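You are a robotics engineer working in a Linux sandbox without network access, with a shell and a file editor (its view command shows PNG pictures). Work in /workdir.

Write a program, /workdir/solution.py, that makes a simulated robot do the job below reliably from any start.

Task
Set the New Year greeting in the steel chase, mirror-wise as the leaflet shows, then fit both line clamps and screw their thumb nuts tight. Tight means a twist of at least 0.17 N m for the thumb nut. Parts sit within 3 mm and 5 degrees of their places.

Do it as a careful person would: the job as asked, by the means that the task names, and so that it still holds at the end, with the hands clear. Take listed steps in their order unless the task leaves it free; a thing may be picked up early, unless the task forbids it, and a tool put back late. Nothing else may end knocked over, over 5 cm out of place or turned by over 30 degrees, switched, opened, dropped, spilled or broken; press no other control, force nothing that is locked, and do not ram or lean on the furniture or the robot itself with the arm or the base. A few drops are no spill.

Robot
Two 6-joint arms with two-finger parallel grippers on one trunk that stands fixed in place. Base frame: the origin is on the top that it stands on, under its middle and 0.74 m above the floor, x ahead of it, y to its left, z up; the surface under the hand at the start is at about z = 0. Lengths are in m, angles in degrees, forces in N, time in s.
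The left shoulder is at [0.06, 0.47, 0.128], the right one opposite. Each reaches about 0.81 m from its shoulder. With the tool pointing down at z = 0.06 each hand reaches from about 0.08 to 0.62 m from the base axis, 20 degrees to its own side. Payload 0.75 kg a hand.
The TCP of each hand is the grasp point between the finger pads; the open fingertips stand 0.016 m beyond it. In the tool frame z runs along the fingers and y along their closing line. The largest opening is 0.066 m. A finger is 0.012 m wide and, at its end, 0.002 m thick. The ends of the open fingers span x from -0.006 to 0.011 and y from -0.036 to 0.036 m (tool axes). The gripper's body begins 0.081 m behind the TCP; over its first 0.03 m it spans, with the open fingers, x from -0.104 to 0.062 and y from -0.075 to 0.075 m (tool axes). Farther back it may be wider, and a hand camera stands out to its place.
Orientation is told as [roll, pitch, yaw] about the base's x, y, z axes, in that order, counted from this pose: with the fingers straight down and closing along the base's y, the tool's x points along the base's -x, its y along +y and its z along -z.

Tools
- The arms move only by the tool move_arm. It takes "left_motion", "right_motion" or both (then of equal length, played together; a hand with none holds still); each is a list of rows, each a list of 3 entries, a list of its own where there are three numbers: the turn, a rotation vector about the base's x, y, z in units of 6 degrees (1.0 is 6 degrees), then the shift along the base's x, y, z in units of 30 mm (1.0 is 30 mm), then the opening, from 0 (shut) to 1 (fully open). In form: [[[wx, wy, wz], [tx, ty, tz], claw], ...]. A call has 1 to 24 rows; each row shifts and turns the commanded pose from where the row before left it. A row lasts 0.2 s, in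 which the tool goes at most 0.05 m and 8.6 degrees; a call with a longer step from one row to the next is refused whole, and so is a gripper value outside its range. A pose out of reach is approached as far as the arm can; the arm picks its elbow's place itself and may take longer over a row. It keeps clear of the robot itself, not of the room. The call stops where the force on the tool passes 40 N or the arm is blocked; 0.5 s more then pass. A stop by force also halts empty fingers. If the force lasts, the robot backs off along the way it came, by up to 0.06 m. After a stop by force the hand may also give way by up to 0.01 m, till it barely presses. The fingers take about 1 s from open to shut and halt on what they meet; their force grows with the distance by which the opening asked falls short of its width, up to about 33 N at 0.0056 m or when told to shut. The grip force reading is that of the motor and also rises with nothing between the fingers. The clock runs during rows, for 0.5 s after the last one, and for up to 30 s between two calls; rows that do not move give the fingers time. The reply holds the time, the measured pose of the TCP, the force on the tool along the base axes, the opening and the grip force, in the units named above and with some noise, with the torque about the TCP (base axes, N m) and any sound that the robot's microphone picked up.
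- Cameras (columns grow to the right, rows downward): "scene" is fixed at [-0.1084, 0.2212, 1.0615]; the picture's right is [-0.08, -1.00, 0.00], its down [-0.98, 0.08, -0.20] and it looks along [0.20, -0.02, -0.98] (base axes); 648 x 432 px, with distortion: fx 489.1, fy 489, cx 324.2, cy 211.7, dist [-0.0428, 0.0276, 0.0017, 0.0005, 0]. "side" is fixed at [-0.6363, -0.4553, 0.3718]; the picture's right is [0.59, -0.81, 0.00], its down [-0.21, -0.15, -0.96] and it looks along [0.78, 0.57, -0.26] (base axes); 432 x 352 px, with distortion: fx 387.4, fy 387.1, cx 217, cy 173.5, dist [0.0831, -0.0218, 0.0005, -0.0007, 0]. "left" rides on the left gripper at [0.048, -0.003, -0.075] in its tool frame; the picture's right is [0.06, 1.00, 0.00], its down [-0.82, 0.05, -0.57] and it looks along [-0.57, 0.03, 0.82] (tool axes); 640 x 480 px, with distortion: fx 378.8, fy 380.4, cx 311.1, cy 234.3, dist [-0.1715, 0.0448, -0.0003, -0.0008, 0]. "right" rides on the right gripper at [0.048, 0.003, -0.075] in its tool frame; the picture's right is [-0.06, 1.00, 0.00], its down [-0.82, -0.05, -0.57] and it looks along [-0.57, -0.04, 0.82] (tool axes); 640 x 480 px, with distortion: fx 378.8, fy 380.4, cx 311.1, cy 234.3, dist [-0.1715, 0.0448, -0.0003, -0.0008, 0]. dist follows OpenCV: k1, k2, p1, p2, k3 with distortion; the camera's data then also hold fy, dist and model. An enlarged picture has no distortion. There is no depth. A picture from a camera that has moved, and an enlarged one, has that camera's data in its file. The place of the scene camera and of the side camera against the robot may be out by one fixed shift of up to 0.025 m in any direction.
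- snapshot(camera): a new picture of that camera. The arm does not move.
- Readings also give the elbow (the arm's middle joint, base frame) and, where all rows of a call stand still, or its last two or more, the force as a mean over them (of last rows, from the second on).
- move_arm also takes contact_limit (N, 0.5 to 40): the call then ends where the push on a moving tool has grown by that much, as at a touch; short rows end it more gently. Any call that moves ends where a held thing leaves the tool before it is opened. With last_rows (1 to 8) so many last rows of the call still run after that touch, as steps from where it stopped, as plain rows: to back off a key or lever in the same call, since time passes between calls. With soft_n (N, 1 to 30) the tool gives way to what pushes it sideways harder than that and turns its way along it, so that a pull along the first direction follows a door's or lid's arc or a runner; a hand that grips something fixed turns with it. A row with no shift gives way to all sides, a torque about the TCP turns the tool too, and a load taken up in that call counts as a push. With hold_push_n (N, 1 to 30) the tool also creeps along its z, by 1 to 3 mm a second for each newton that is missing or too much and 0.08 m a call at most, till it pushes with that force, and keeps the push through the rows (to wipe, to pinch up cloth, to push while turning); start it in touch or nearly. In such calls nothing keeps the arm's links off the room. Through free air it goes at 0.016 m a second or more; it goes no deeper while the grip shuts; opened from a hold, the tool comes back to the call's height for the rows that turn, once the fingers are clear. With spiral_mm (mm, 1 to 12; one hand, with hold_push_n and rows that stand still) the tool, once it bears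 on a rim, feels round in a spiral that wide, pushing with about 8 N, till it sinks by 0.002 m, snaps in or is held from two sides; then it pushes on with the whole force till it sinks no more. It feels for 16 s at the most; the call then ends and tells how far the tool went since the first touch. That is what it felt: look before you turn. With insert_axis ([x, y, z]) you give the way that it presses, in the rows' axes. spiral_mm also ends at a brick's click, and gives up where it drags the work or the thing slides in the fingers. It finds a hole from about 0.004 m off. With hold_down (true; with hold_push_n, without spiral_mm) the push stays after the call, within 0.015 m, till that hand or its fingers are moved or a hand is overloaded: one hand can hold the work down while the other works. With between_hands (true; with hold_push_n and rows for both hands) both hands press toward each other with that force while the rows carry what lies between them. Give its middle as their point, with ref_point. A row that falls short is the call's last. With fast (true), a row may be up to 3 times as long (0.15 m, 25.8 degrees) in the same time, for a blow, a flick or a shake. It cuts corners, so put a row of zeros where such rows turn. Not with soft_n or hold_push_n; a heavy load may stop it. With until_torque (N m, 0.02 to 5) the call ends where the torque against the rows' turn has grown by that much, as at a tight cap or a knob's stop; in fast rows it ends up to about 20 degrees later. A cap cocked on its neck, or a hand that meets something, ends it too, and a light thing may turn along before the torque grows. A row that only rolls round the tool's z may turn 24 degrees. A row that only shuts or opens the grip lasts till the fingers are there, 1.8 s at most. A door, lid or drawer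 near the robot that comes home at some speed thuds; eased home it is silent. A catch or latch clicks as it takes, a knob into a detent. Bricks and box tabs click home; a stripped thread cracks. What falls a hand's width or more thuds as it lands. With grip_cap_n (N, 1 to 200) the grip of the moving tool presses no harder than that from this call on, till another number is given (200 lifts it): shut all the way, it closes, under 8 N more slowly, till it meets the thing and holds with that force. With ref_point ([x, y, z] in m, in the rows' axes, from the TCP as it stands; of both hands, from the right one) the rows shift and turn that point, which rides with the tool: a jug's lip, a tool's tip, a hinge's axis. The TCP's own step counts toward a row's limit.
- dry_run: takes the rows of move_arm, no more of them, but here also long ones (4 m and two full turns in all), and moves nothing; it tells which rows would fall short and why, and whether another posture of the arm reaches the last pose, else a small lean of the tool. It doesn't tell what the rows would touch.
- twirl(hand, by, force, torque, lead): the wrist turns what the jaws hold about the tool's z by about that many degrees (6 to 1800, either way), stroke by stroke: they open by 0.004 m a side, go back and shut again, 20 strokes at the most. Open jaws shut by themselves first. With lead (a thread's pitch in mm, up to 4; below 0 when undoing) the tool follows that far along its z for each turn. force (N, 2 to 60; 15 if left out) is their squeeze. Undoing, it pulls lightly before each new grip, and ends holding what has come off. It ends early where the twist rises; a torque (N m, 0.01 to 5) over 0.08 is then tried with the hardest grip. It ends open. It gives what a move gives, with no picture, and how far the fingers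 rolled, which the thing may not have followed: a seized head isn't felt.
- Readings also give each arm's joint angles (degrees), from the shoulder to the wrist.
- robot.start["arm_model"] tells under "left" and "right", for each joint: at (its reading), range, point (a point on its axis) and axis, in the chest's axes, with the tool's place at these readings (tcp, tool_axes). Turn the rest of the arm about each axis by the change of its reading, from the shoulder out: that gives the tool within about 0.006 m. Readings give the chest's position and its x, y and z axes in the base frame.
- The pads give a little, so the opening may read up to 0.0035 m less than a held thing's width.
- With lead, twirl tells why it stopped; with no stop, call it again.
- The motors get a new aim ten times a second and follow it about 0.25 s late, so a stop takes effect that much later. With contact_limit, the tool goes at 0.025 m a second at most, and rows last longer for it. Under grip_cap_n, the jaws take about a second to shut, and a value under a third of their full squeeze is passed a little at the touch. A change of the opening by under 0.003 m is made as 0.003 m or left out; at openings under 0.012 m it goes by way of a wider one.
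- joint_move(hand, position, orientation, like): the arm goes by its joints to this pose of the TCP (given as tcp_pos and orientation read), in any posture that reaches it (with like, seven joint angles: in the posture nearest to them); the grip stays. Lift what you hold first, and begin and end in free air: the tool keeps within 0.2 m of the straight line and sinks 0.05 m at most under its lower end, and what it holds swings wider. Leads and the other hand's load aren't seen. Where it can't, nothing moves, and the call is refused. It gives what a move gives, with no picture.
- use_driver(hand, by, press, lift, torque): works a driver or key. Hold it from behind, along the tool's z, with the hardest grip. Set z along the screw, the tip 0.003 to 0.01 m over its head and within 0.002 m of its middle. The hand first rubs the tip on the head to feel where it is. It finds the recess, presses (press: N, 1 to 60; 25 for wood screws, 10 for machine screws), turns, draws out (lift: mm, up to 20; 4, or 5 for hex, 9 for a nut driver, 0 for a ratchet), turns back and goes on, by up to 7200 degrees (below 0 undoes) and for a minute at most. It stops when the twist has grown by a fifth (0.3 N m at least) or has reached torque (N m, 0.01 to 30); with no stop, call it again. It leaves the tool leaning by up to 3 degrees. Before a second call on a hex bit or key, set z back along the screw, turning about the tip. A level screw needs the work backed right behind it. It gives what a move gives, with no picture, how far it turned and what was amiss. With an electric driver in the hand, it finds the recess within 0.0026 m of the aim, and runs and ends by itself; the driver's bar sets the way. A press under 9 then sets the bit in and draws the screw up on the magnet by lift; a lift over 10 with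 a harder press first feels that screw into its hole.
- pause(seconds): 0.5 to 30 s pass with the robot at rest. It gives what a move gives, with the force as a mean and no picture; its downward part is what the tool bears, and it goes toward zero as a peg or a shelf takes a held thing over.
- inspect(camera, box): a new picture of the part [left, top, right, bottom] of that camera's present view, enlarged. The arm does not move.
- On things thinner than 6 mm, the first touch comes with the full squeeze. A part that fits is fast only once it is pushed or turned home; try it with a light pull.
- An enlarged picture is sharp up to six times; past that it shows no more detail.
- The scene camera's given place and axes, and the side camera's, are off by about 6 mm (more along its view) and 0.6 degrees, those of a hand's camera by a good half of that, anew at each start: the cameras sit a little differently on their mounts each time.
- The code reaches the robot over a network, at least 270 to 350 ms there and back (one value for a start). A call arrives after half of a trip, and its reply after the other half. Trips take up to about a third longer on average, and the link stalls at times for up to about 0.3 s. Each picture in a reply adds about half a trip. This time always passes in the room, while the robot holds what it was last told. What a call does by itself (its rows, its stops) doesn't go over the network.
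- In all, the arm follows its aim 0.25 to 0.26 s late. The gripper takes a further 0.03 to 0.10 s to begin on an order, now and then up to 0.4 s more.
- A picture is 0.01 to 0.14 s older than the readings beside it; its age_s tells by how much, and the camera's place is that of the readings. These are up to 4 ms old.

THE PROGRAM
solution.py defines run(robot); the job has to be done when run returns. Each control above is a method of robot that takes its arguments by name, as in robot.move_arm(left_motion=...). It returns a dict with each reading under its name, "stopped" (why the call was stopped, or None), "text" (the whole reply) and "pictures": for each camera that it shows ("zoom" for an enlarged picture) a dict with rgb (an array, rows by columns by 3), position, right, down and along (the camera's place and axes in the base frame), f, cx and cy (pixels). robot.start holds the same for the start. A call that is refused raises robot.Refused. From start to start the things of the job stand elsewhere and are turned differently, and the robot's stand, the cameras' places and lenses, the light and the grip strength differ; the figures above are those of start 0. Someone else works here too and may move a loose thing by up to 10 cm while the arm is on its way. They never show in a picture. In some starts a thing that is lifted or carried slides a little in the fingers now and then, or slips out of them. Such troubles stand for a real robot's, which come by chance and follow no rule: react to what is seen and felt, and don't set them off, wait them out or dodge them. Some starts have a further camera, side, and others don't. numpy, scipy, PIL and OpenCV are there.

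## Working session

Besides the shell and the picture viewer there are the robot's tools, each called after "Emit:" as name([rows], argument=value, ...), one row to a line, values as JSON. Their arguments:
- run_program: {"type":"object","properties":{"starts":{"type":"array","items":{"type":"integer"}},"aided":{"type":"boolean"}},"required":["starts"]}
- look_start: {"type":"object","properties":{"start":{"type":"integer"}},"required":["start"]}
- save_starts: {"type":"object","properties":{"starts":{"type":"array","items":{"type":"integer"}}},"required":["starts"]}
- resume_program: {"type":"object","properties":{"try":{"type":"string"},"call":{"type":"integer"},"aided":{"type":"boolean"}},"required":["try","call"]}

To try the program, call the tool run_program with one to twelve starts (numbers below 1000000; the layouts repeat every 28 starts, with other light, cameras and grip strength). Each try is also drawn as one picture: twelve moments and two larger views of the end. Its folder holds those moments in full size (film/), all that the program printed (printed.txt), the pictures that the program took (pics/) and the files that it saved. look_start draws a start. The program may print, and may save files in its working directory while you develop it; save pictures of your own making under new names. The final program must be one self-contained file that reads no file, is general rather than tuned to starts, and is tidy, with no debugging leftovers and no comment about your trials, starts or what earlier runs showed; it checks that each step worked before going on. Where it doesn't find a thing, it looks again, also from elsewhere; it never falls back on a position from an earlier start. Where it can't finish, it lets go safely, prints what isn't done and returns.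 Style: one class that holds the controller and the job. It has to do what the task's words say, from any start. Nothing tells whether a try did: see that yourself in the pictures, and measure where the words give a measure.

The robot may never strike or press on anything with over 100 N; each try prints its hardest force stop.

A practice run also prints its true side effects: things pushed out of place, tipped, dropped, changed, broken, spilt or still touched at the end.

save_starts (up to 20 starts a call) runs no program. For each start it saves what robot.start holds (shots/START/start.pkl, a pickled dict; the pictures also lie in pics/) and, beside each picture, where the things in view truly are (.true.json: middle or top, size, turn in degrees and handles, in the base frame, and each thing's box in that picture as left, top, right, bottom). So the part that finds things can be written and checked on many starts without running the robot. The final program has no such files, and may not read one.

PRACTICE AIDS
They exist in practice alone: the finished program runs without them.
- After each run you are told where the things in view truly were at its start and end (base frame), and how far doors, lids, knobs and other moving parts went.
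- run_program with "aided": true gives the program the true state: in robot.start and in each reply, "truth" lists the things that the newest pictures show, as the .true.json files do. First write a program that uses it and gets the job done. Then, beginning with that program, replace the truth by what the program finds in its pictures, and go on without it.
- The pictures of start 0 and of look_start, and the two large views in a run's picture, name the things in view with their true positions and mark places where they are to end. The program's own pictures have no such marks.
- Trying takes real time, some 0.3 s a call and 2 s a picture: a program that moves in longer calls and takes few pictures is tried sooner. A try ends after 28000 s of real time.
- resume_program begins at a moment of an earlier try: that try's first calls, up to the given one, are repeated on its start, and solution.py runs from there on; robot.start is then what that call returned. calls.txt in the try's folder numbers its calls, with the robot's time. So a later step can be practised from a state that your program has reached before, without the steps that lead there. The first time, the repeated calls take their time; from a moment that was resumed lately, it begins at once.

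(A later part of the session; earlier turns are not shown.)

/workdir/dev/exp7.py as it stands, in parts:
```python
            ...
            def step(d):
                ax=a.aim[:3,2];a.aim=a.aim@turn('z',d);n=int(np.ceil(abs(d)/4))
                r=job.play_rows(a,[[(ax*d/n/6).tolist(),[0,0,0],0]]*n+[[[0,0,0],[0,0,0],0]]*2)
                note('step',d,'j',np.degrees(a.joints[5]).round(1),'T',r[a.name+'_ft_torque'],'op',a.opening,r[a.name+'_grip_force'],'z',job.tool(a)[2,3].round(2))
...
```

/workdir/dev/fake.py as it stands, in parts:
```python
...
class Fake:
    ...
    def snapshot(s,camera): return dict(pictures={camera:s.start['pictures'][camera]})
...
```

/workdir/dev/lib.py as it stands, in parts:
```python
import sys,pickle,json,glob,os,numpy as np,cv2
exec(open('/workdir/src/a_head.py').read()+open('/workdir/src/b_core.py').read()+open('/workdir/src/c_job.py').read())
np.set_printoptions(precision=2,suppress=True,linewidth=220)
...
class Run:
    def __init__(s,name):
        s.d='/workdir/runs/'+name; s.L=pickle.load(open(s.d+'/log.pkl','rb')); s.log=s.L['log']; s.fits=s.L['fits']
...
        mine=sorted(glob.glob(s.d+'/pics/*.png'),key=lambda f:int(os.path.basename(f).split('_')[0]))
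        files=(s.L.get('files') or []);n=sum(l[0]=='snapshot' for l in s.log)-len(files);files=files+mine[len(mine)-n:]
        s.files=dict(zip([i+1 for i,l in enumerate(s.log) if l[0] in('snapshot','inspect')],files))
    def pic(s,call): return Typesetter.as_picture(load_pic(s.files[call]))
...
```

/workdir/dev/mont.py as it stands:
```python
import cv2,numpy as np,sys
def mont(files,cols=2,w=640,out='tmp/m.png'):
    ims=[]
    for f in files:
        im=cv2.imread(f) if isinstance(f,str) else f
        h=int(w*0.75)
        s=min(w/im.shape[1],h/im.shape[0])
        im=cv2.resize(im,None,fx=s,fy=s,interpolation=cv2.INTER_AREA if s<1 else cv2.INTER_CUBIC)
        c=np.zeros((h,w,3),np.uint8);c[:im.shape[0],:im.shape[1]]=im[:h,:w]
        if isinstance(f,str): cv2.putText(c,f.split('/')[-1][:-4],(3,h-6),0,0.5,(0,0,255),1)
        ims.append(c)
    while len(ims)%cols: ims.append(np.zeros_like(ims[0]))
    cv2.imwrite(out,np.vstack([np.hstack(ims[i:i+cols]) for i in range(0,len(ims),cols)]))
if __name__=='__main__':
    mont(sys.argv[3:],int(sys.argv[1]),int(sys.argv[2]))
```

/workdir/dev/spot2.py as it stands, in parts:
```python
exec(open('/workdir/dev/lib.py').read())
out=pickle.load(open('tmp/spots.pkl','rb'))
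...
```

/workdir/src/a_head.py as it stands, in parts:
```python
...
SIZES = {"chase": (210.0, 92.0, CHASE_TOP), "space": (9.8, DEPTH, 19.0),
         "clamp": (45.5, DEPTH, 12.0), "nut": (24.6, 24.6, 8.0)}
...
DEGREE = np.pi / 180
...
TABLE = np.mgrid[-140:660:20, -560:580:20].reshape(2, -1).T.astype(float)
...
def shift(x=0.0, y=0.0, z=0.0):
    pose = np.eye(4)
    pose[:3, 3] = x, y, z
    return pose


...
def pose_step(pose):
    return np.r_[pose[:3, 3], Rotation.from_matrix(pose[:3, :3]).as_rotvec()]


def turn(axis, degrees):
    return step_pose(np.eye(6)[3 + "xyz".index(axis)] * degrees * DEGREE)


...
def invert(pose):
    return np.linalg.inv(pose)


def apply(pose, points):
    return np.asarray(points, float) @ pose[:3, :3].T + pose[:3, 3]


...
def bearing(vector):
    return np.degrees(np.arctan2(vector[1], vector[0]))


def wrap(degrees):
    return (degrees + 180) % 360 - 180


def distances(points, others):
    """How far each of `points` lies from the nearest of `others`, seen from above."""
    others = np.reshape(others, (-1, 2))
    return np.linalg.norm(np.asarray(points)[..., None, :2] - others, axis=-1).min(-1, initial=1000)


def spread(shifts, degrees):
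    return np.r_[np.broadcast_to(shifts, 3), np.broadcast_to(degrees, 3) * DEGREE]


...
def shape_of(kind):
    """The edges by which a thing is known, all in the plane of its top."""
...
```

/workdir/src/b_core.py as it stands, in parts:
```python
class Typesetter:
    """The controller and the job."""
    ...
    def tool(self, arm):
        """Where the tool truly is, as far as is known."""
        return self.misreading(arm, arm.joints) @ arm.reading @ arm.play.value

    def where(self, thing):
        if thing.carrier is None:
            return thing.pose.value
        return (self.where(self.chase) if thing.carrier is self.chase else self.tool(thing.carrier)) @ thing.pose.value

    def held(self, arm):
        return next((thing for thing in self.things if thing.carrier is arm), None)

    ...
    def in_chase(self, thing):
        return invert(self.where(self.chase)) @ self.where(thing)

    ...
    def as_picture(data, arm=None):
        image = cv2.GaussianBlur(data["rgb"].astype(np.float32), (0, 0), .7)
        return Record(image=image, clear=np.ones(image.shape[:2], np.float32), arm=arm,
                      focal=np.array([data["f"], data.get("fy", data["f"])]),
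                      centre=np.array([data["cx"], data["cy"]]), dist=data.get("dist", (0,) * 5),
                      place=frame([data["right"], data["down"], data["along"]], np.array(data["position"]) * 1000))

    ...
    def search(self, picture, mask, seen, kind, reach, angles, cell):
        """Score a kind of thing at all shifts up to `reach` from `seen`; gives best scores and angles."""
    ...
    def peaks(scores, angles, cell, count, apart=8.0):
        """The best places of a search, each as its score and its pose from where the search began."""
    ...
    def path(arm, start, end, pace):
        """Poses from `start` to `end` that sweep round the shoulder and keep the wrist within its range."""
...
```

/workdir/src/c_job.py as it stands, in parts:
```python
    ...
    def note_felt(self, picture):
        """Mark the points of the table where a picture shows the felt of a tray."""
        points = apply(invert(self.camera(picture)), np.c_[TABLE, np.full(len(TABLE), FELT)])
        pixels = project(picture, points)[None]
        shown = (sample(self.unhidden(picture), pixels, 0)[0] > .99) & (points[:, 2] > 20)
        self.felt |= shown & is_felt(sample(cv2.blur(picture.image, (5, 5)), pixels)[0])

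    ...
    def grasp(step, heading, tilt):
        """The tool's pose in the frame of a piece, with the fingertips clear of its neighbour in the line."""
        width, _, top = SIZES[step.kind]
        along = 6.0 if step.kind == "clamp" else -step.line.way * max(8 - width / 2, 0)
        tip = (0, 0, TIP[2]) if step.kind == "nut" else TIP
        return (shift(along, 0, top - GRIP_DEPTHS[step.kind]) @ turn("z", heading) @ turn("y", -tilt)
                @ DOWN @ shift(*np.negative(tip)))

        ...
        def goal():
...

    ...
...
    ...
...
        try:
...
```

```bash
        if abs(arm.opening - width) > 3:
            raise self.Setback(f"the fingers did not take the {thing.kind} squarely")
        thing.misses, thing.origin = 0, self.where(thing)
        if thing.origin[2, 3].round() == FELT:
            self.vacated.append(thing.origin[:3, 3])
        # The pads centre the piece between them and square it up.
        pose = invert(grasp)
        pose[:3, 3] = (invert(self.tool(arm)) @ thing.origin)[:3, 3] * (1, 0, 1) + pose[:3, 3] * (0, 1, 0)
        self.restart(thing, pose, np.abs(adjoint(grasp @ shift(*-invert(grasp)[:3, 3]).T.T)[:6, :6] * 0
                                         + np.eye(6)) @ spread((1, .3, .8), (.6, 1.5, .5)), arm)

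    def release(self, arm, pose, carrier=None):
        """Let go of what the hand holds, which then rests at `pose`."""
        thing = self.held(arm)
        self.restart(thing, pose, spread((1.5, .7, .4), (.5, .5, 1)), carrier)
        self.grip(arm, arm.opening + 12)

    def set_down(self, arm, pose):
        goal = pose @ invert(self.held(arm).pose.value)
        self.travel(arm, goal)
        self.descend(arm, goal, [25, 8])
        self.move(arm, shift(z=-1) @ goal, pace=3)
        self.release(arm, pose)
        self.rise(arm)

    # ------------------------------------------------------------------ putting in place

    def holding(self, arm, place):
        """The tool's pose that brings what it holds to a place in the chase."""
        return self.where(self.chase) @ place @ invert(self.held(arm).pose.value)

    def sight_held(self, arm):
        """Measure the chase and the piece in the fingers, which may have slid."""
        picture, thing = self.look(arm), self.held(arm)
        self.loosen(thing, spread((.2, .05, .2), (.1, .4, .1)))
        expected = self.expect(arm, thing)[0]
        scores = self.search(picture, self.unhidden(picture, thing), expected, thing.kind, 10, (-4, 0, 4), .7)
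        (score, place), middle = self.peaks(*scores, .7, 1)[0], len(scores[0]) // 2
        if score < scores[0][middle - 1:middle + 2, middle - 1:middle + 2].max() + .08:
            seen = self.track(picture, thing)
        else:
            self.loosen(thing, spread((3, .2, 3), (.5, 6, .5)))
            seen = self.track(picture, thing, 10, (-4, 0, 4))
        self.sight_chase(picture)
        return seen

    def sink(self, arm, place, limit, tries):
        """Lower the held piece to `place`, feeling about until its foot is below `limit`."""
        thing = self.held(arm)
        self.move(arm, self.holding(arm, place), pace=3)
        side = np.sign(place[1, 3] - self.in_chase(thing)[1, 3]) or 1
        for x, y, twist in tries:
            if self.in_chase(thing)[2, 3] < limit:
                break
            self.move(arm, self.holding(arm, shift(x, side * y) @ place @ turn("z", twist)), pace=1.2)
        if self.in_chase(thing)[2, 3] >= limit:
            raise self.Setback(f"the {thing.kind} does not go in")

    def approach(self, arm, place, clear):
        """Carry the held piece to `clear` millimetres above a place in the chase."""
        self.travel(arm, self.holding(arm, place))
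        for height in (clear + 18, clear + 6):
            self.descend(arm, self.holding(arm, place), [height])
            self.sight_held(arm)
        self.descend(arm, self.holding(arm, place), [clear])

    def line_end(self, step):
        """How far the part of a line that is set before a step reaches, counted toward its closed end."""
        if not step.before:
            return SLOT_END
        return step.line.way * self.in_chase(step.before.thing)[0, 3] - step.before.thing.size[0] / 2

    def set_type(self, arm, step):
        """Lower a type into the slot behind its neighbour and slide it up to its place."""
        thing, way = step.thing, step.line.way
        short = max(way * step.place[0, 3] + thing.size[0] / 2 - self.line_end(step), 0) + 5
        entry = shift(-way * short) @ step.place
        self.approach(arm, entry, CHASE_TOP - SLOT_FLOOR + 4)
        self.sink(arm, shift(z=-1) @ entry, SLOT_FLOOR + 3.5, ACROSS)
        push = 0.0
        for _ in range(5):
            self.move(arm, self.holding(arm, shift(way * push, 0, -.5) @ step.place), pace=2.5)
            short = way * (step.place - self.in_chase(thing))[0, 3]
            if short < .5 or push >= 7:
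                break
            push = min(push + short, 7)
        self.release(arm, shift(self.in_chase(thing)[0, 3], step.line.y, SLOT_FLOOR), self.chase)

    def fit_clamp(self, arm, step):
        """Thread a clamp over its stud and lower it into the slot behind the line."""
        over = STUD_TOP - SLOT_FLOOR
        self.approach(arm, step.place, over + 4)
        self.sink(arm, shift(z=over - 8) @ step.place, STUD_TOP - 3.5, AROUND)
        self.sight_held(arm)
        self.sink(arm, step.place, SLOT_FLOOR + 4, ACROSS)
        self.release(arm, step.place, self.chase)

    def start_nut(self, arm, step):
        """Put a nut on its stud and give it its first turn."""
        place = self.destination(arm, step, invert(step.thing.pose.value))
        self.approach(arm, place, STUD_TOP - NUT_START + 4)
        self.sink(arm, shift(z=-2.5) @ place, NUT_START + 1.2, AROUND)
        self.sight_held(arm)
        if np.linalg.norm((self.in_chase(step.thing) - place)[:3, 3]) > 2:
            raise self.Setback("the nut does not sit on its stud")
        self.restart(step.thing, shift(z=-.4) @ place, spread((.3, .3, 1), (1, 1, .1)), self.chase)
        self.roll(arm, STROKE / 2)
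        self.grip(arm, arm.opening + 12)

    def check(self, arm, step):
        """See that a piece that has just been let go sits in its place, with room left for the clamp."""
        self.move(arm, shift(z=32) @ arm.goal)
        picture = self.look(arm)
        self.sight_chase(picture)
        if not self.track(picture, step.thing, 4, (-3, 0, 3)):
            self.confirm(arm, step.thing)
        if step.before and step.kind != "clamp":
            self.loosen(step.before.thing, spread((1.5, .2, .05), .1))
            self.track(picture, step.before.thing, 4)
        error = np.abs(pose_step(invert(step.place) @ self.in_chase(step.thing)))
        last = step.kind == "clamp" or any(other.kind == "clamp" and other.before is step for other in self.steps)
        if step.thing.carrier is not self.chase or (error > spread((2.5 if not last else 1.5, 1.5, 2), 4)).any():
            if last or (error[1:] > spread((2.5, 1.5, 2), 4)[1:]).any() or error[0] > 8:
                raise self.Setback(f"the {step.kind} does not sit in its place")

    # ------------------------------------------------------------------ screwing

    def roll(self, arm, degrees):
        """Turn a gripped nut down along its thread; tells whether it met resistance."""
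        poses = [arm.aim @ turn("z", degrees * part) @ shift(z=PITCH * degrees * part / 360)
                 for part in np.linspace(0, 1, int(degrees / 14) + 2)[1:]]
        stopped = self.play(arm, poses, until_torque=.13)["stopped"]
        arm.goal = self.tool(arm)
        return bool(stopped)

    def take_nut(self, arm, step, heading, inset):
        """Grip a nut on its stud, `inset` farther onto the pads than the tool's axis, clear of the clamp."""
        nut = step.thing

        def goal():
            foot = self.where(nut)[:3, 3]
            tips = max(foot[2] + 2, NUT_SEAT + 3)
            return (shift(*foot[:2], tips + TIP[2]) @ turn("z", bearing(foot - arm.shoulder) + heading)
                    @ DOWN @ shift(-inset))

        arm.claw = nut.size[0] + 11
        if np.linalg.norm((self.tool(arm) - goal())[:2, 3]) > 10:
            self.travel(arm, goal())
        self.move(arm, shift(z=goal()[2, 3] + 24 - arm.goal[2, 3]) @ arm.goal)
        self.jump(arm, shift(z=24) @ goal())
        self.descend(arm, goal(), [10])
        picture = self.look(arm)
        self.sight_chase(picture)
        self.loosen(nut, spread((.05, .05, .7), .05))
        if not self.track(picture, nut, 4):
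            self.confirm(arm, nut)
            raise self.Setback("the nut is not on its stud")
        self.arrive(arm, goal(), (1.5, 2.5, 1.6), 10)
        self.grip(arm, 0)
        if abs(arm.opening - nut.size[0]) > 3:
            raise self.Setback("the fingers did not take the nut squarely")

    def wring(self, arm, inset):
        """Turn on in small steps till the nut is well over tight or the pads slip; gives the greatest twist."""
        twists = []
        for _ in range(24):
            aim = arm.aim @ shift(inset) @ turn("z", 4) @ shift(-inset)
            reply = self.play(arm, [aim] * 4)
            twists.append(-np.dot(reply[arm.name + "_ft_torque"], arm.reading[:3, 2]))
            if twists[-1] > NUT_TORQUE + .15 or max(twists[:-10], default=0) > NUT_TORQUE:
                break
        arm.goal = self.tool(arm)
        return max(twists)

    def screw_nut(self, step):
        """Run a nut down stroke by stroke, then tighten it; the last twist is always a forward one."""
        nut, seated = step.thing, False
        arm = min(self.arms, key=lambda arm: self.strain(arm, self.where(nut) @ turn(
            "z", bearing(self.where(nut)[:3, 3] - arm.shoulder) - bearing(self.where(nut)[:3, 0])) @ DOWN) + arm.parked)
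        for _ in range(16):
            self.take_nut(arm, step, 50 if seated else STROKE / 2, 3.0 if seated else .5)
            low = self.in_chase(nut)[2, 3] < NUT_SEAT + 1.5
            if seated:
                tight, seated = low and self.wring(arm, 3.0) > NUT_TORQUE + .07, False
            else:
                tight, seated = False, self.roll(arm, STROKE) and low
                nut.pose.value = shift(z=0 if seated else -PITCH * STROKE / 360) @ nut.pose.value
            self.grip(arm, nut.size[0] + 11)
            if tight:
                return
        raise self.Setback("the nut does not come tight")

    # ------------------------------------------------------------------ the job

    def carry_out(self, step):
        if not (step.kind == "nut" and step.thing and step.thing.carrier is self.chase):
            arm = next((arm for arm in self.arms if self.held(arm)), None) or self.fetch(step)
            step.thing.misses += 1
            if step.thing.misses > 3:
                self.set_down(arm, step.thing.origin)
                raise self.Setback(f"the {step.kind} needs a new grip")
            {"clamp": self.fit_clamp, "nut": self.start_nut}.get(step.kind, self.set_type)(arm, step)
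        if step.kind == "nut":
            self.screw_nut(step)
        else:
            self.check(arm, step)

    def recover(self):
        """Get both hands into free air, with nothing in them but a piece that is being carried."""
        for arm in self.arms:
            thing = self.held(arm)
            if thing and arm.opening < 6:
                self.lose(thing)
            elif not thing and not arm.claw:
                self.grip(arm, arm.opening + 11)
            self.rise(arm)

    def persist(self, action, *arguments):
        """Do something, starting it anew after each setback, up to a limit."""
        setback = None
        for _ in range(10):
            try:
                if setback:
                    self.recover()
                return action(*arguments)
            except (self.Setback, self.robot.Refused) as reason:
                if setback and str(reason) == str(setback) and "to be found" in str(reason):
                    break
                setback = reason
        raise self.Setback(str(setback))

    def prepare(self):
        self.find_chase()
        for arm in self.arms:
            if not arm.calibrated and not self.close_in(arm):
                raise self.Setback(f"the {arm.name} hand's camera does not see the chase")
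        self.survey()
        self.orient_symmetric()

    def withdraw(self):
        """Put down whatever is still held and take both hands away."""
        for arm in self.arms:
            if self.held(arm):
                self.set_down(arm, self.held(arm).origin)
        for arm in sorted(self.arms, key=lambda arm: arm.parked):
            self.park(arm)

    def run(self):
        try:
            self.persist(self.prepare)
            for step in self.steps:
                self.persist(self.carry_out, step)
                self.done += 1
            print("The greeting is set, both clamps are fitted and both nuts are tight.")
        except self.Setback as reason:
            print(f"Stopped, because {reason}. Not done:",
                  ", ".join(f"{step.kind} of line {step.number}" for step in self.steps[self.done:]))
            self.persist(self.recover)
        self.persist(self.withdraw)


E
python - <<'E'
s=open('/workdir/src/c_job.py').read()
i=s.index("        self.restart(thing, pose, np.abs(adjoint");j=s.index("    def release")
s=s[:i]+"        self.restart(thing, pose, spread((1, .3, .8), (.6, 1.5, .5)), arm)\n\n"+s[j:]
open('/workdir/src/c_job.py','w').write(s)
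s=open('/workdir/src/b_core.py').read()
s=s.replace("claw=FULL_OPENING, parked=False)","claw=FULL_OPENING, parked=False, calibrated=False)")
open('/workdir/src/b_core.py','w').write(s)
E
```

```text
(no output)
```

```bash
cd /workdir && wc -l src/*.py && grep -n "adjoint(grasp" src/c_job.py; cat > src/d_run.py <<'E'
def run(robot):
    Typesetter(robot).run()
E
cat > dev/tail2.py <<'E'
# ======================= dev only
import pickle, json, time, traceback, glob, os
np.set_printoptions(precision=1, suppress=True, linewidth=200)
RESUME=None
NOTES=[];SPY=None;FITS=[];SETBACKS=[];SAVES={};DEPTHS=[0]
def note(*a):
    NOTES.append(f'[{SPY.n} {SPY.t:.0f}s] '+' '.join(str(x) for x in a))
def six(T):
    v=pose_step(T); v[3:]/=DEGREE; return v
class Spy:
    def __init__(s, robot):
        s.r=robot; s.start=robot.start; s.Refused=robot.Refused; s.log={}; s.t=0; s.n=RESUME[1] if RESUME else 0; s.last=s.start; s.truth=s.start.get('truth'); s.pics=[]; s.truths={}
    def __getattr__(s, name):
        def call(**kw):
            s.n+=1
            try: r=getattr(s.r,name)(**kw)
            except s.Refused as e:
                s.log[s.n]=(name,kw,e.args); note('REFUSED',name,e); raise
            s.t=r.get('time_s',s.t)
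            if 'left_opening' in r: s.last=r
            if name=='snapshot': s.pics.append(s.n); s.truth=r.get('truth'); s.truths[s.n]=s.truth
            s.log[s.n]=(name,kw,{k:v for k,v in r.items() if k not in('pictures','truth','text')})
            if r.get('stopped'): note('STOP',r['stopped'][:90])
            odd=[l[:200] for l in r.get('text','').split('\n') if not l.startswith(('left_','right_','chest','time_s','taken','stopped','every row')) and 'joints allow' not in l and l]
            if odd: note('TEXT',odd)
            return r
        return call
NAMES={'blank':'space','h':'H','a':'A','p':'P','y':'Y','star':'star','two':'2','nought':'0','seven':'7','line':'clamp','steel':'chase'}
def truth_list(T):
    out=[]
    for t in T or []:
        w=t['name'].split();k=NAMES.get(w[0]) or NAMES.get(w[1],t['name'])
        out.append((k,shift(*np.array(t['centre'])*1e3)@turn('z',t['yaw']),t.get('tilt',0)))
    return out
class Dev(Typesetter):
    class Setback(Exception):
        def __init__(s,*a):
            super().__init__(*a); note('SETBACK',*a); SETBACKS.append(f'{SPY.n}:{str(a[0])[:50]}')
    def fit(self, picture, mask, shape, seen, expected, covariance, spans):
        f=super().fit(picture, mask, shape, seen, expected, covariance, spans)
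        kind=[k for k,v in self.shapes.items() if v is shape]
        self.lastfit=f;self.lastlike=1
        if spans[0]!=4: FITS.append(dict(call=getattr(picture,'call',0),kind=kind[0] if kind else 'fingers',start=seen,expected=expected,cov=covariance,seen=f.seen,share=f.share,shown=f.shown,surprise=f.surprise,spans=spans,op=picture.arm.opening if picture.arm else 0,mask=cv2.imencode('.png',(mask*255).astype(np.uint8))[1]))
        return f
    def likeness(self,*a):
        self.lastlike=super().likeness(*a); return self.lastlike
    def look(self, arm):
        p=super().look(arm); p.call=SPY.n; FITS.append(dict(call=p.call,kind='camera',arm=arm.name,tool=self.tool(arm),seat=arm.seat.value,op=arm.opening,chase=self.where(self.chase))); return p
    def track(self, picture, thing, *a, **k):
        g=super().track(picture, thing, *a, **k); f=self.lastfit
        note('   track',thing.kind,'held' if thing.carrier is picture.arm else '','OK' if g else 'FAIL',f'sh {f.share:.2f} vis {f.shown:.2f} like {self.lastlike:.2f} surp {f.surprise:.1f}',f.step/spread(1,1))
        return g
    def track_fingers(self,p):
        g=super().track_fingers(p); note('   fingers',g,p.arm.seat.value[:3,3]); return g
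    def spot(self,p,c,r):
        f=super().spot(p,c,r); note('   spot',np.array(c[:2]),r,' '.join(f'{x.kind}:{x.merit:.2f}@{x.pose[0,3]:.0f},{x.pose[1,3]:.0f},{x.pose[2,3]:.0f}/{bearing(x.pose[:3,0]):.0f}' for x in f)); return f
    def best(self,options):
        o=super().best(options)
        if o: note(' plan',o.arm.name,o.thing.kind,f'cost {o.cost:.1f} head {bearing(-o.grasp[:3,0]):.0f} tilt {np.degrees(np.arcsin(o.grasp[2,0])):.0f}',o.goal[:2,3])
        return o
    def state(self,tag,arm):
        th=self.held(arm);r=SPY.last;C=self.where(self.chase)
        note('  '+tag,six(self.in_chase(th)) if th else '','err',C[:3,:3].T@(self.tool(arm)-arm.goal)[:3,3],'F',C[:3,:3].T@r[arm.name+'_ft_force'],'op',round(arm.opening,1))
    def pick(self,arm,thing,grasp):
        super().pick(arm,thing,grasp); note('  picked',(thing.pose.value-invert(grasp))[:3,3],'op',round(arm.opening,1),'N',SPY.last[arm.name+'_grip_force'])
    def arrive(self,arm,goal,*a):
        n=SPY.n
        try: super().arrive(arm,goal,*a)
        finally: note('  arrive',(invert(goal)@self.tool(arm))[:3,3],'calls',SPY.n-n)
    def approach(self,arm,*a):
        super().approach(arm,*a); self.state('above',arm)
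    def sink(self,arm,*a):
        n=SPY.n
        try: super().sink(arm,*a)
        finally: self.state(f'sunk/{SPY.n-n}',arm)
    def release(self,arm,*a):
        self.state('release',arm); super().release(arm,*a)
    def check(self,arm,step):
        try: super().check(arm,step)
        finally:
            if step.thing: note('  PLACED',step.kind,six(invert(step.place)@self.in_chase(step.thing)),'chase',six(self.where(self.chase))[[0,1,5]])
    def roll(self,arm,deg):
        r=super().roll(arm,deg); note('  roll',r,'j',np.degrees(arm.joints[5]).round(),'T',round(-np.dot(SPY.last[arm.name+'_ft_torque'],arm.reading[:3,2]),2),'op',round(arm.opening,1)); return r
    def take_nut(self,arm,step,*a):
        super().take_nut(arm,step,*a); note('  NUT',self.in_chase(step.thing)[:3,3].round(1),'chase',six(self.where(self.chase))[[0,1,5]])
    def wring(self,arm,*a):
        n=SPY.n;r=super().wring(arm,*a)
        note('  WRING',round(r,2),' '.join(f"{-np.dot(SPY.log[k][2][arm.name+'_ft_torque'],arm.reading[:3,2]):.2f}/{SPY.log[k][2][arm.name+'_opening']*1e3:.1f}" for k in range(n+1,SPY.n+1))); return r
    def save(self):
        SAVES[SPY.n]=pickle.dumps({k:v for k,v in vars(self).items() if k not in('robot','shapes','lastfit')})
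    def carry_out(self,step):
        self.save(); note('STEP',self.done,step.kind); super().carry_out(step)
    def screw_nut(self,step):
        self.save(); super().screw_nut(step)
def run(robot):
    global SPY
    SPY=Spy(robot); job=None; t0=time.process_time()
    try:
        if RESUME:
            job=Dev.__new__(Dev); vars(job).update(pickle.loads(pickle.load(open(f'/workdir/runs/{RESUME[0]}/log.pkl','rb'))['saves'][RESUME[1]]))
            job.robot=SPY; job.shapes={k:shape_of(k) for k in SIZES}; job.prepare=lambda:None
        else: job=Dev(SPY)
        job.run()
        SPY.snapshot(camera='scene')
    except Exception:
        note(traceback.format_exc()); print(traceback.format_exc()[-500:])
    T=truth_list(SPY.truth);C=[p for k,p,_ in T if k=='chase']
    if C and job:
        C=C[0].copy();C[2,3]=0;worst=[]
        for s in job.steps[:-2]:
            E=[(np.linalg.norm((d:=invert(s.place@shift(z=SIZES[s.kind][2]/2))@invert(C)@p)[:3,3]),abs(wrap(bearing(d[:3,0]))),t) for k,p,t in T if k==s.kind]
            e=min(E) if E else (99,0,0); worst.append(e)
        note('TRUTH',' '.join(f'{s.kind}:{e[0]:.1f}/{e[1]:.0f}/{e[2]}' for s,e in zip(job.steps,worst)))
        print('worst',np.max(worst,0))
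    open('notes.txt','w').write('\n'.join(NOTES)+'\n'); pickle.dump(dict(log=SPY.log,fits=FITS,pics=SPY.pics,saves=SAVES,truths=SPY.truths),open('log.pkl','wb'))
    print('cpu',round(time.process_time()-t0),'setbacks',SETBACKS[:12])
E
cat > dev/build.sh <<'E'
#!/bin/bash
# build.sh [RUN CALL] : dev build;  build.sh final : clean build
cd /workdir
if [ "$1" = final ]; then cat src/a_head.py src/b_core.py src/c_job.py src/d_run.py > solution.py
else cat src/a_head.py src/b_core.py src/c_job.py dev/tail2.py > solution.py
  [ -n "$1" ] && sed -i "s/^RESUME=None/RESUME=('$1',$2)/" solution.py; fi
python -m py_compile solution.py
E
chmod +x dev/build.sh
sed -i 's/            for step in self.steps:\n                self.persist/XX/' src/c_job.py
python - <<'E'
s=open('/workdir/src/c_job.py').read()
s=s.replace("            for step in self.steps:\n                self.persist(self.carry_out, step)","            for step in self.steps[self.done:]:\n                self.persist(self.carry_out, step)")
open('/workdir/src/c_job.py','w').write(s)
s=open('/workdir/dev/lib.py').read()
s=s.replace("+open('/workdir/src/b_core.py').read())","+open('/workdir/src/b_core.py').read()+open('/workdir/src/c_job.py').read())")
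s=s.replace("        mine=sorted","        if 'pics' in s.L:\n            mine=sorted(glob.glob(s.d+'/pics/*.png'),key=lambda f:int(os.path.basename(f).split('_')[0]));s.files=dict(zip(s.L['pics'],mine[len(mine)-len(s.L['pics']):]));return\n        mine=sorted",1)
open('/workdir/dev/lib.py','w').write(s)
E
cat > dev/spot3.py <<'E'
exec(open('/workdir/dev/lib.py').read())
import time
for run in ('010_start0','010_start6','010_start20'):
    R=Run(run);V=pickle.load(open(R.d+'/views.pkl','rb'))
    job=Typesetter(Record(start=pickle.load(open('shots/0/start.pkl','rb'))))
    job.chase.pose.value=shift(2000)
    A=[('H',-52,75),('clamp',25,75),('nut',-52,25),('Y',52,25),('star',-52,-25),('A',0,-25),('6',52,-25),('P',-52,-75),('2',0,-75),('space',52,-75)]
    B=[('clamp',-25,75),('nut',52,75),('space',-52,25),('2',0,25),('P',-52,-25),('star',0,-25),('R',52,-25),('7',-52,-75),('V',0,-75),('0',52,-75)]
    for v in V:
        t0=time.process_time()
        p=R.pic(v['call']);arm=job.arms[v['arm']=='right'];arm.seat.value=v['seat'];arm.opening=v['opening'];p.arm=arm
        job.tool=lambda a:v['tool']
        truth=[(k,apply(v['tray'],(x,y,0))) for k,x,y in (A if v['arm']=='left' else B)]
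        c=apply(v['tool'],(-45,0,0));out=[]
        for f in job.spot(p,c,90):
            d=[np.linalg.norm(f.pose[:2,3]-t[1][:2]) for t in truth];near=truth[np.argmin(d)][0] if min(d)<12 else None
            out.append(f"{f.kind}:{f.merit:.2f}"+('' if near==f.kind else f'(!{near} {f.pose[:2,3].round()})')+('' if f.pose[2,3].round()==7 else f' z{f.pose[2,3]:.0f}'))
        print(run[4:],v['call'],f'{time.process_time()-t0:.1f}s',' '.join(out))
E
python dev/spot3.py
```

```text
  283 src/a_head.py
  491 src/b_core.py
  525 src/c_job.py
 1299 total
start0 14 2.7s nut:0.95 P:0.82 A:0.79 2:0.75 6:0.74 star:0.74 space:0.46
start0 16 2.7s 2:0.84 A:0.83 6:0.80 space:0.52
start0 18 2.5s clamp:0.87 6:0.79 Y:0.78
start0 20 2.5s nut:0.97 clamp:0.91 H:0.82
start0 82 2.6s P:0.86 V:0.84 7:0.71 space:0.55
start0 84 2.8s 0:0.90 R:0.87 P:0.87 7:0.80 V:0.78 star:0.76
start0 86 2.5s nut:0.98 clamp:0.97 R:0.81 2:0.79 space:0.31
start0 88 2.5s clamp:0.98 P:0.81 2:0.77 space:0.39
start6 14 2.9s nut:0.96 P:0.87 star:0.80 2:0.79 6:0.78 A:0.77 Y:0.73 space:0.54
start6 16 2.6s 2:0.87 A:0.84 6:0.81 space:0.57
start6 18 2.4s clamp:0.94 Y:0.80
start6 20 2.5s nut:0.96 clamp:0.96 H:0.82
start6 81 2.4s P:0.85 7:0.74
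start6 83 2.6s 0:0.89 P:0.83(!None [  34. -150.]) R:0.83(!None [  29. -252.]) 7:0.73(!None [ -15. -149.]) star:0.73(!None [  31. -200.]) V:0.70(!None [ -18. -198.])
start6 85 2.4s nut:0.98 clamp:0.94(!None [ 126. -185.]) R:0.82 2:0.75 space:0.39(!None [  78. -157.])
start6 87 2.5s clamp:0.95(!None [ 127. -184.]) P:0.79 space:0.31
start20 14 2.8s P:0.90 clamp:0.87 6:0.82 2:0.79 A:0.77 star:0.75 Y:0.70
start20 16 2.6s A:0.82 6:0.82 Y:0.74 space:0.57
start20 18 2.4s clamp:0.83 Y:0.77
start20 20 2.5s H:0.82
start20 85 2.6s P:0.86 2:0.83 star:0.77 7:0.76
start20 87 2.8s 0:0.90 R:0.84 P:0.82 7:0.75 V:0.75 star:0.74 space:0.54
start20 89 2.5s nut:0.98 clamp:0.97 2:0.75
start20 91 2.5s clamp:0.97 P:0.79 space:0.46 space:0.30(!None [294.  12.]) z0
```

```bash
cd /workdir && cat > dev/coarse.py <<'E'
exec(open('/workdir/dev/lib.py').read())
import time
ims=[]
for n in range(28):
    st=pickle.load(open(f'shots/{n}/start.pkl','rb'));T=json.load(open(f'shots/{n}/pics/000_scene.true.json'))['things']
    job=Typesetter(Record(start=st));t0=time.process_time()
    p=job.as_picture(st['pictures']['scene']);job.note_felt(p);o=shift(250)
    sc=job.search(p,p.clear,invert(p.place)@o,'chase',380,range(0,360,5),2.5)
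    c=np.array(T[0]['centre'][:2])*1e3
    pts=np.array([t['centre'][:2] for t in T[1:]])*1e3
    print(n,' | '.join(f"{s:.2f} d{np.linalg.norm((o@pl)[:2,3]-c):.0f} a{wrap(bearing(pl[:3,0])-T[0]['yaw']):.0f}" for s,pl in job.peaks(*sc,2.5,2,60)),f'{time.process_time()-t0:.1f}s felt',job.felt.sum(),'far',(distances(TABLE[job.felt],pts)>90).sum(),'gap',distances(pts,TABLE[job.felt]).max().round())
E
python dev/coarse.py
```

```text
0 0.56 d4 a2 | 0.39 d242 a-88 1.5s felt 118 far 0 gap 25.0
1 0.66 d16 a-1 | 0.35 d50 a-1 1.5s felt 129 far 0 gap 30.0
2 0.51 d7 a2 | 0.35 d322 a-43 1.4s felt 130 far 0 gap 20.0
3 0.32 d214 a85 | 0.27 d46 a0 1.5s felt 122 far 3 gap 28.0
4 0.70 d15 a1 | 0.37 d82 a1 1.4s felt 120 far 3 gap 13.0
5 0.61 d11 a0 | 0.36 d250 a-100 1.4s felt 101 far 2 gap 21.0
6 0.60 d12 a-1 | 0.34 d72 a-1 1.4s felt 125 far 1 gap 22.0
7 0.56 d13 a1 | 0.29 d67 a1 1.4s felt 123 far 1 gap 28.0
8 0.68 d20 a1 | 0.41 d237 a116 1.4s felt 124 far 2 gap 21.0
9 0.62 d14 a-1 | 0.34 d66 a-1 1.4s felt 120 far 1 gap 17.0
10 0.60 d12 a-0 | 0.29 d49 a-0 1.3s felt 97 far 1 gap 35.0
11 0.47 d45 a2 | 0.26 d247 a-78 1.4s felt 101 far 0 gap 48.0
12 0.65 d8 a0 | 0.37 d65 a0 1.4s felt 128 far 1 gap 20.0
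13 0.59 d12 a-3 | 0.32 d456 a22 1.4s felt 122 far 0 gap 17.0
14 0.58 d17 a2 | 0.34 d200 a87 1.4s felt 131 far 3 gap 18.0
15 0.66 d6 a1 | 0.36 d55 a1 1.4s felt 131 far 1 gap 24.0
16 0.58 d14 a-2 | 0.34 d247 a-172 1.4s felt 116 far 2 gap 20.0
17 0.73 d19 a-0 | 0.37 d45 a-0 1.5s felt 118 far 0 gap 16.0
18 0.70 d27 a1 | 0.39 d56 a1 1.4s felt 138 far 4 gap 20.0
19 0.69 d13 a0 | 0.36 d48 a0 1.4s felt 134 far 0 gap 22.0
20 0.61 d14 a3 | 0.30 d72 a3 1.4s felt 128 far 1 gap 24.0
21 0.48 d21 a3 | 0.36 d316 a-82 1.4s felt 89 far 0 gap 48.0
22 0.61 d8 a-1 | 0.31 d65 a-1 1.4s felt 99 far 0 gap 28.0
23 0.59 d17 a0 | 0.32 d59 a0 1.4s felt 131 far 1 gap 18.0
24 0.64 d11 a2 | 0.33 d56 a2 1.4s felt 120 far 1 gap 30.0
25 0.37 d12 a4 | 0.31 d240 a104 1.5s felt 124 far 1 gap 19.0
26 0.73 d12 a0 | 0.39 d50 a0 1.4s felt 125 far 2 gap 19.0
27 0.65 d16 a2 | 0.36 d218 a102 1.5s felt 125 far 0 gap 29.0
```

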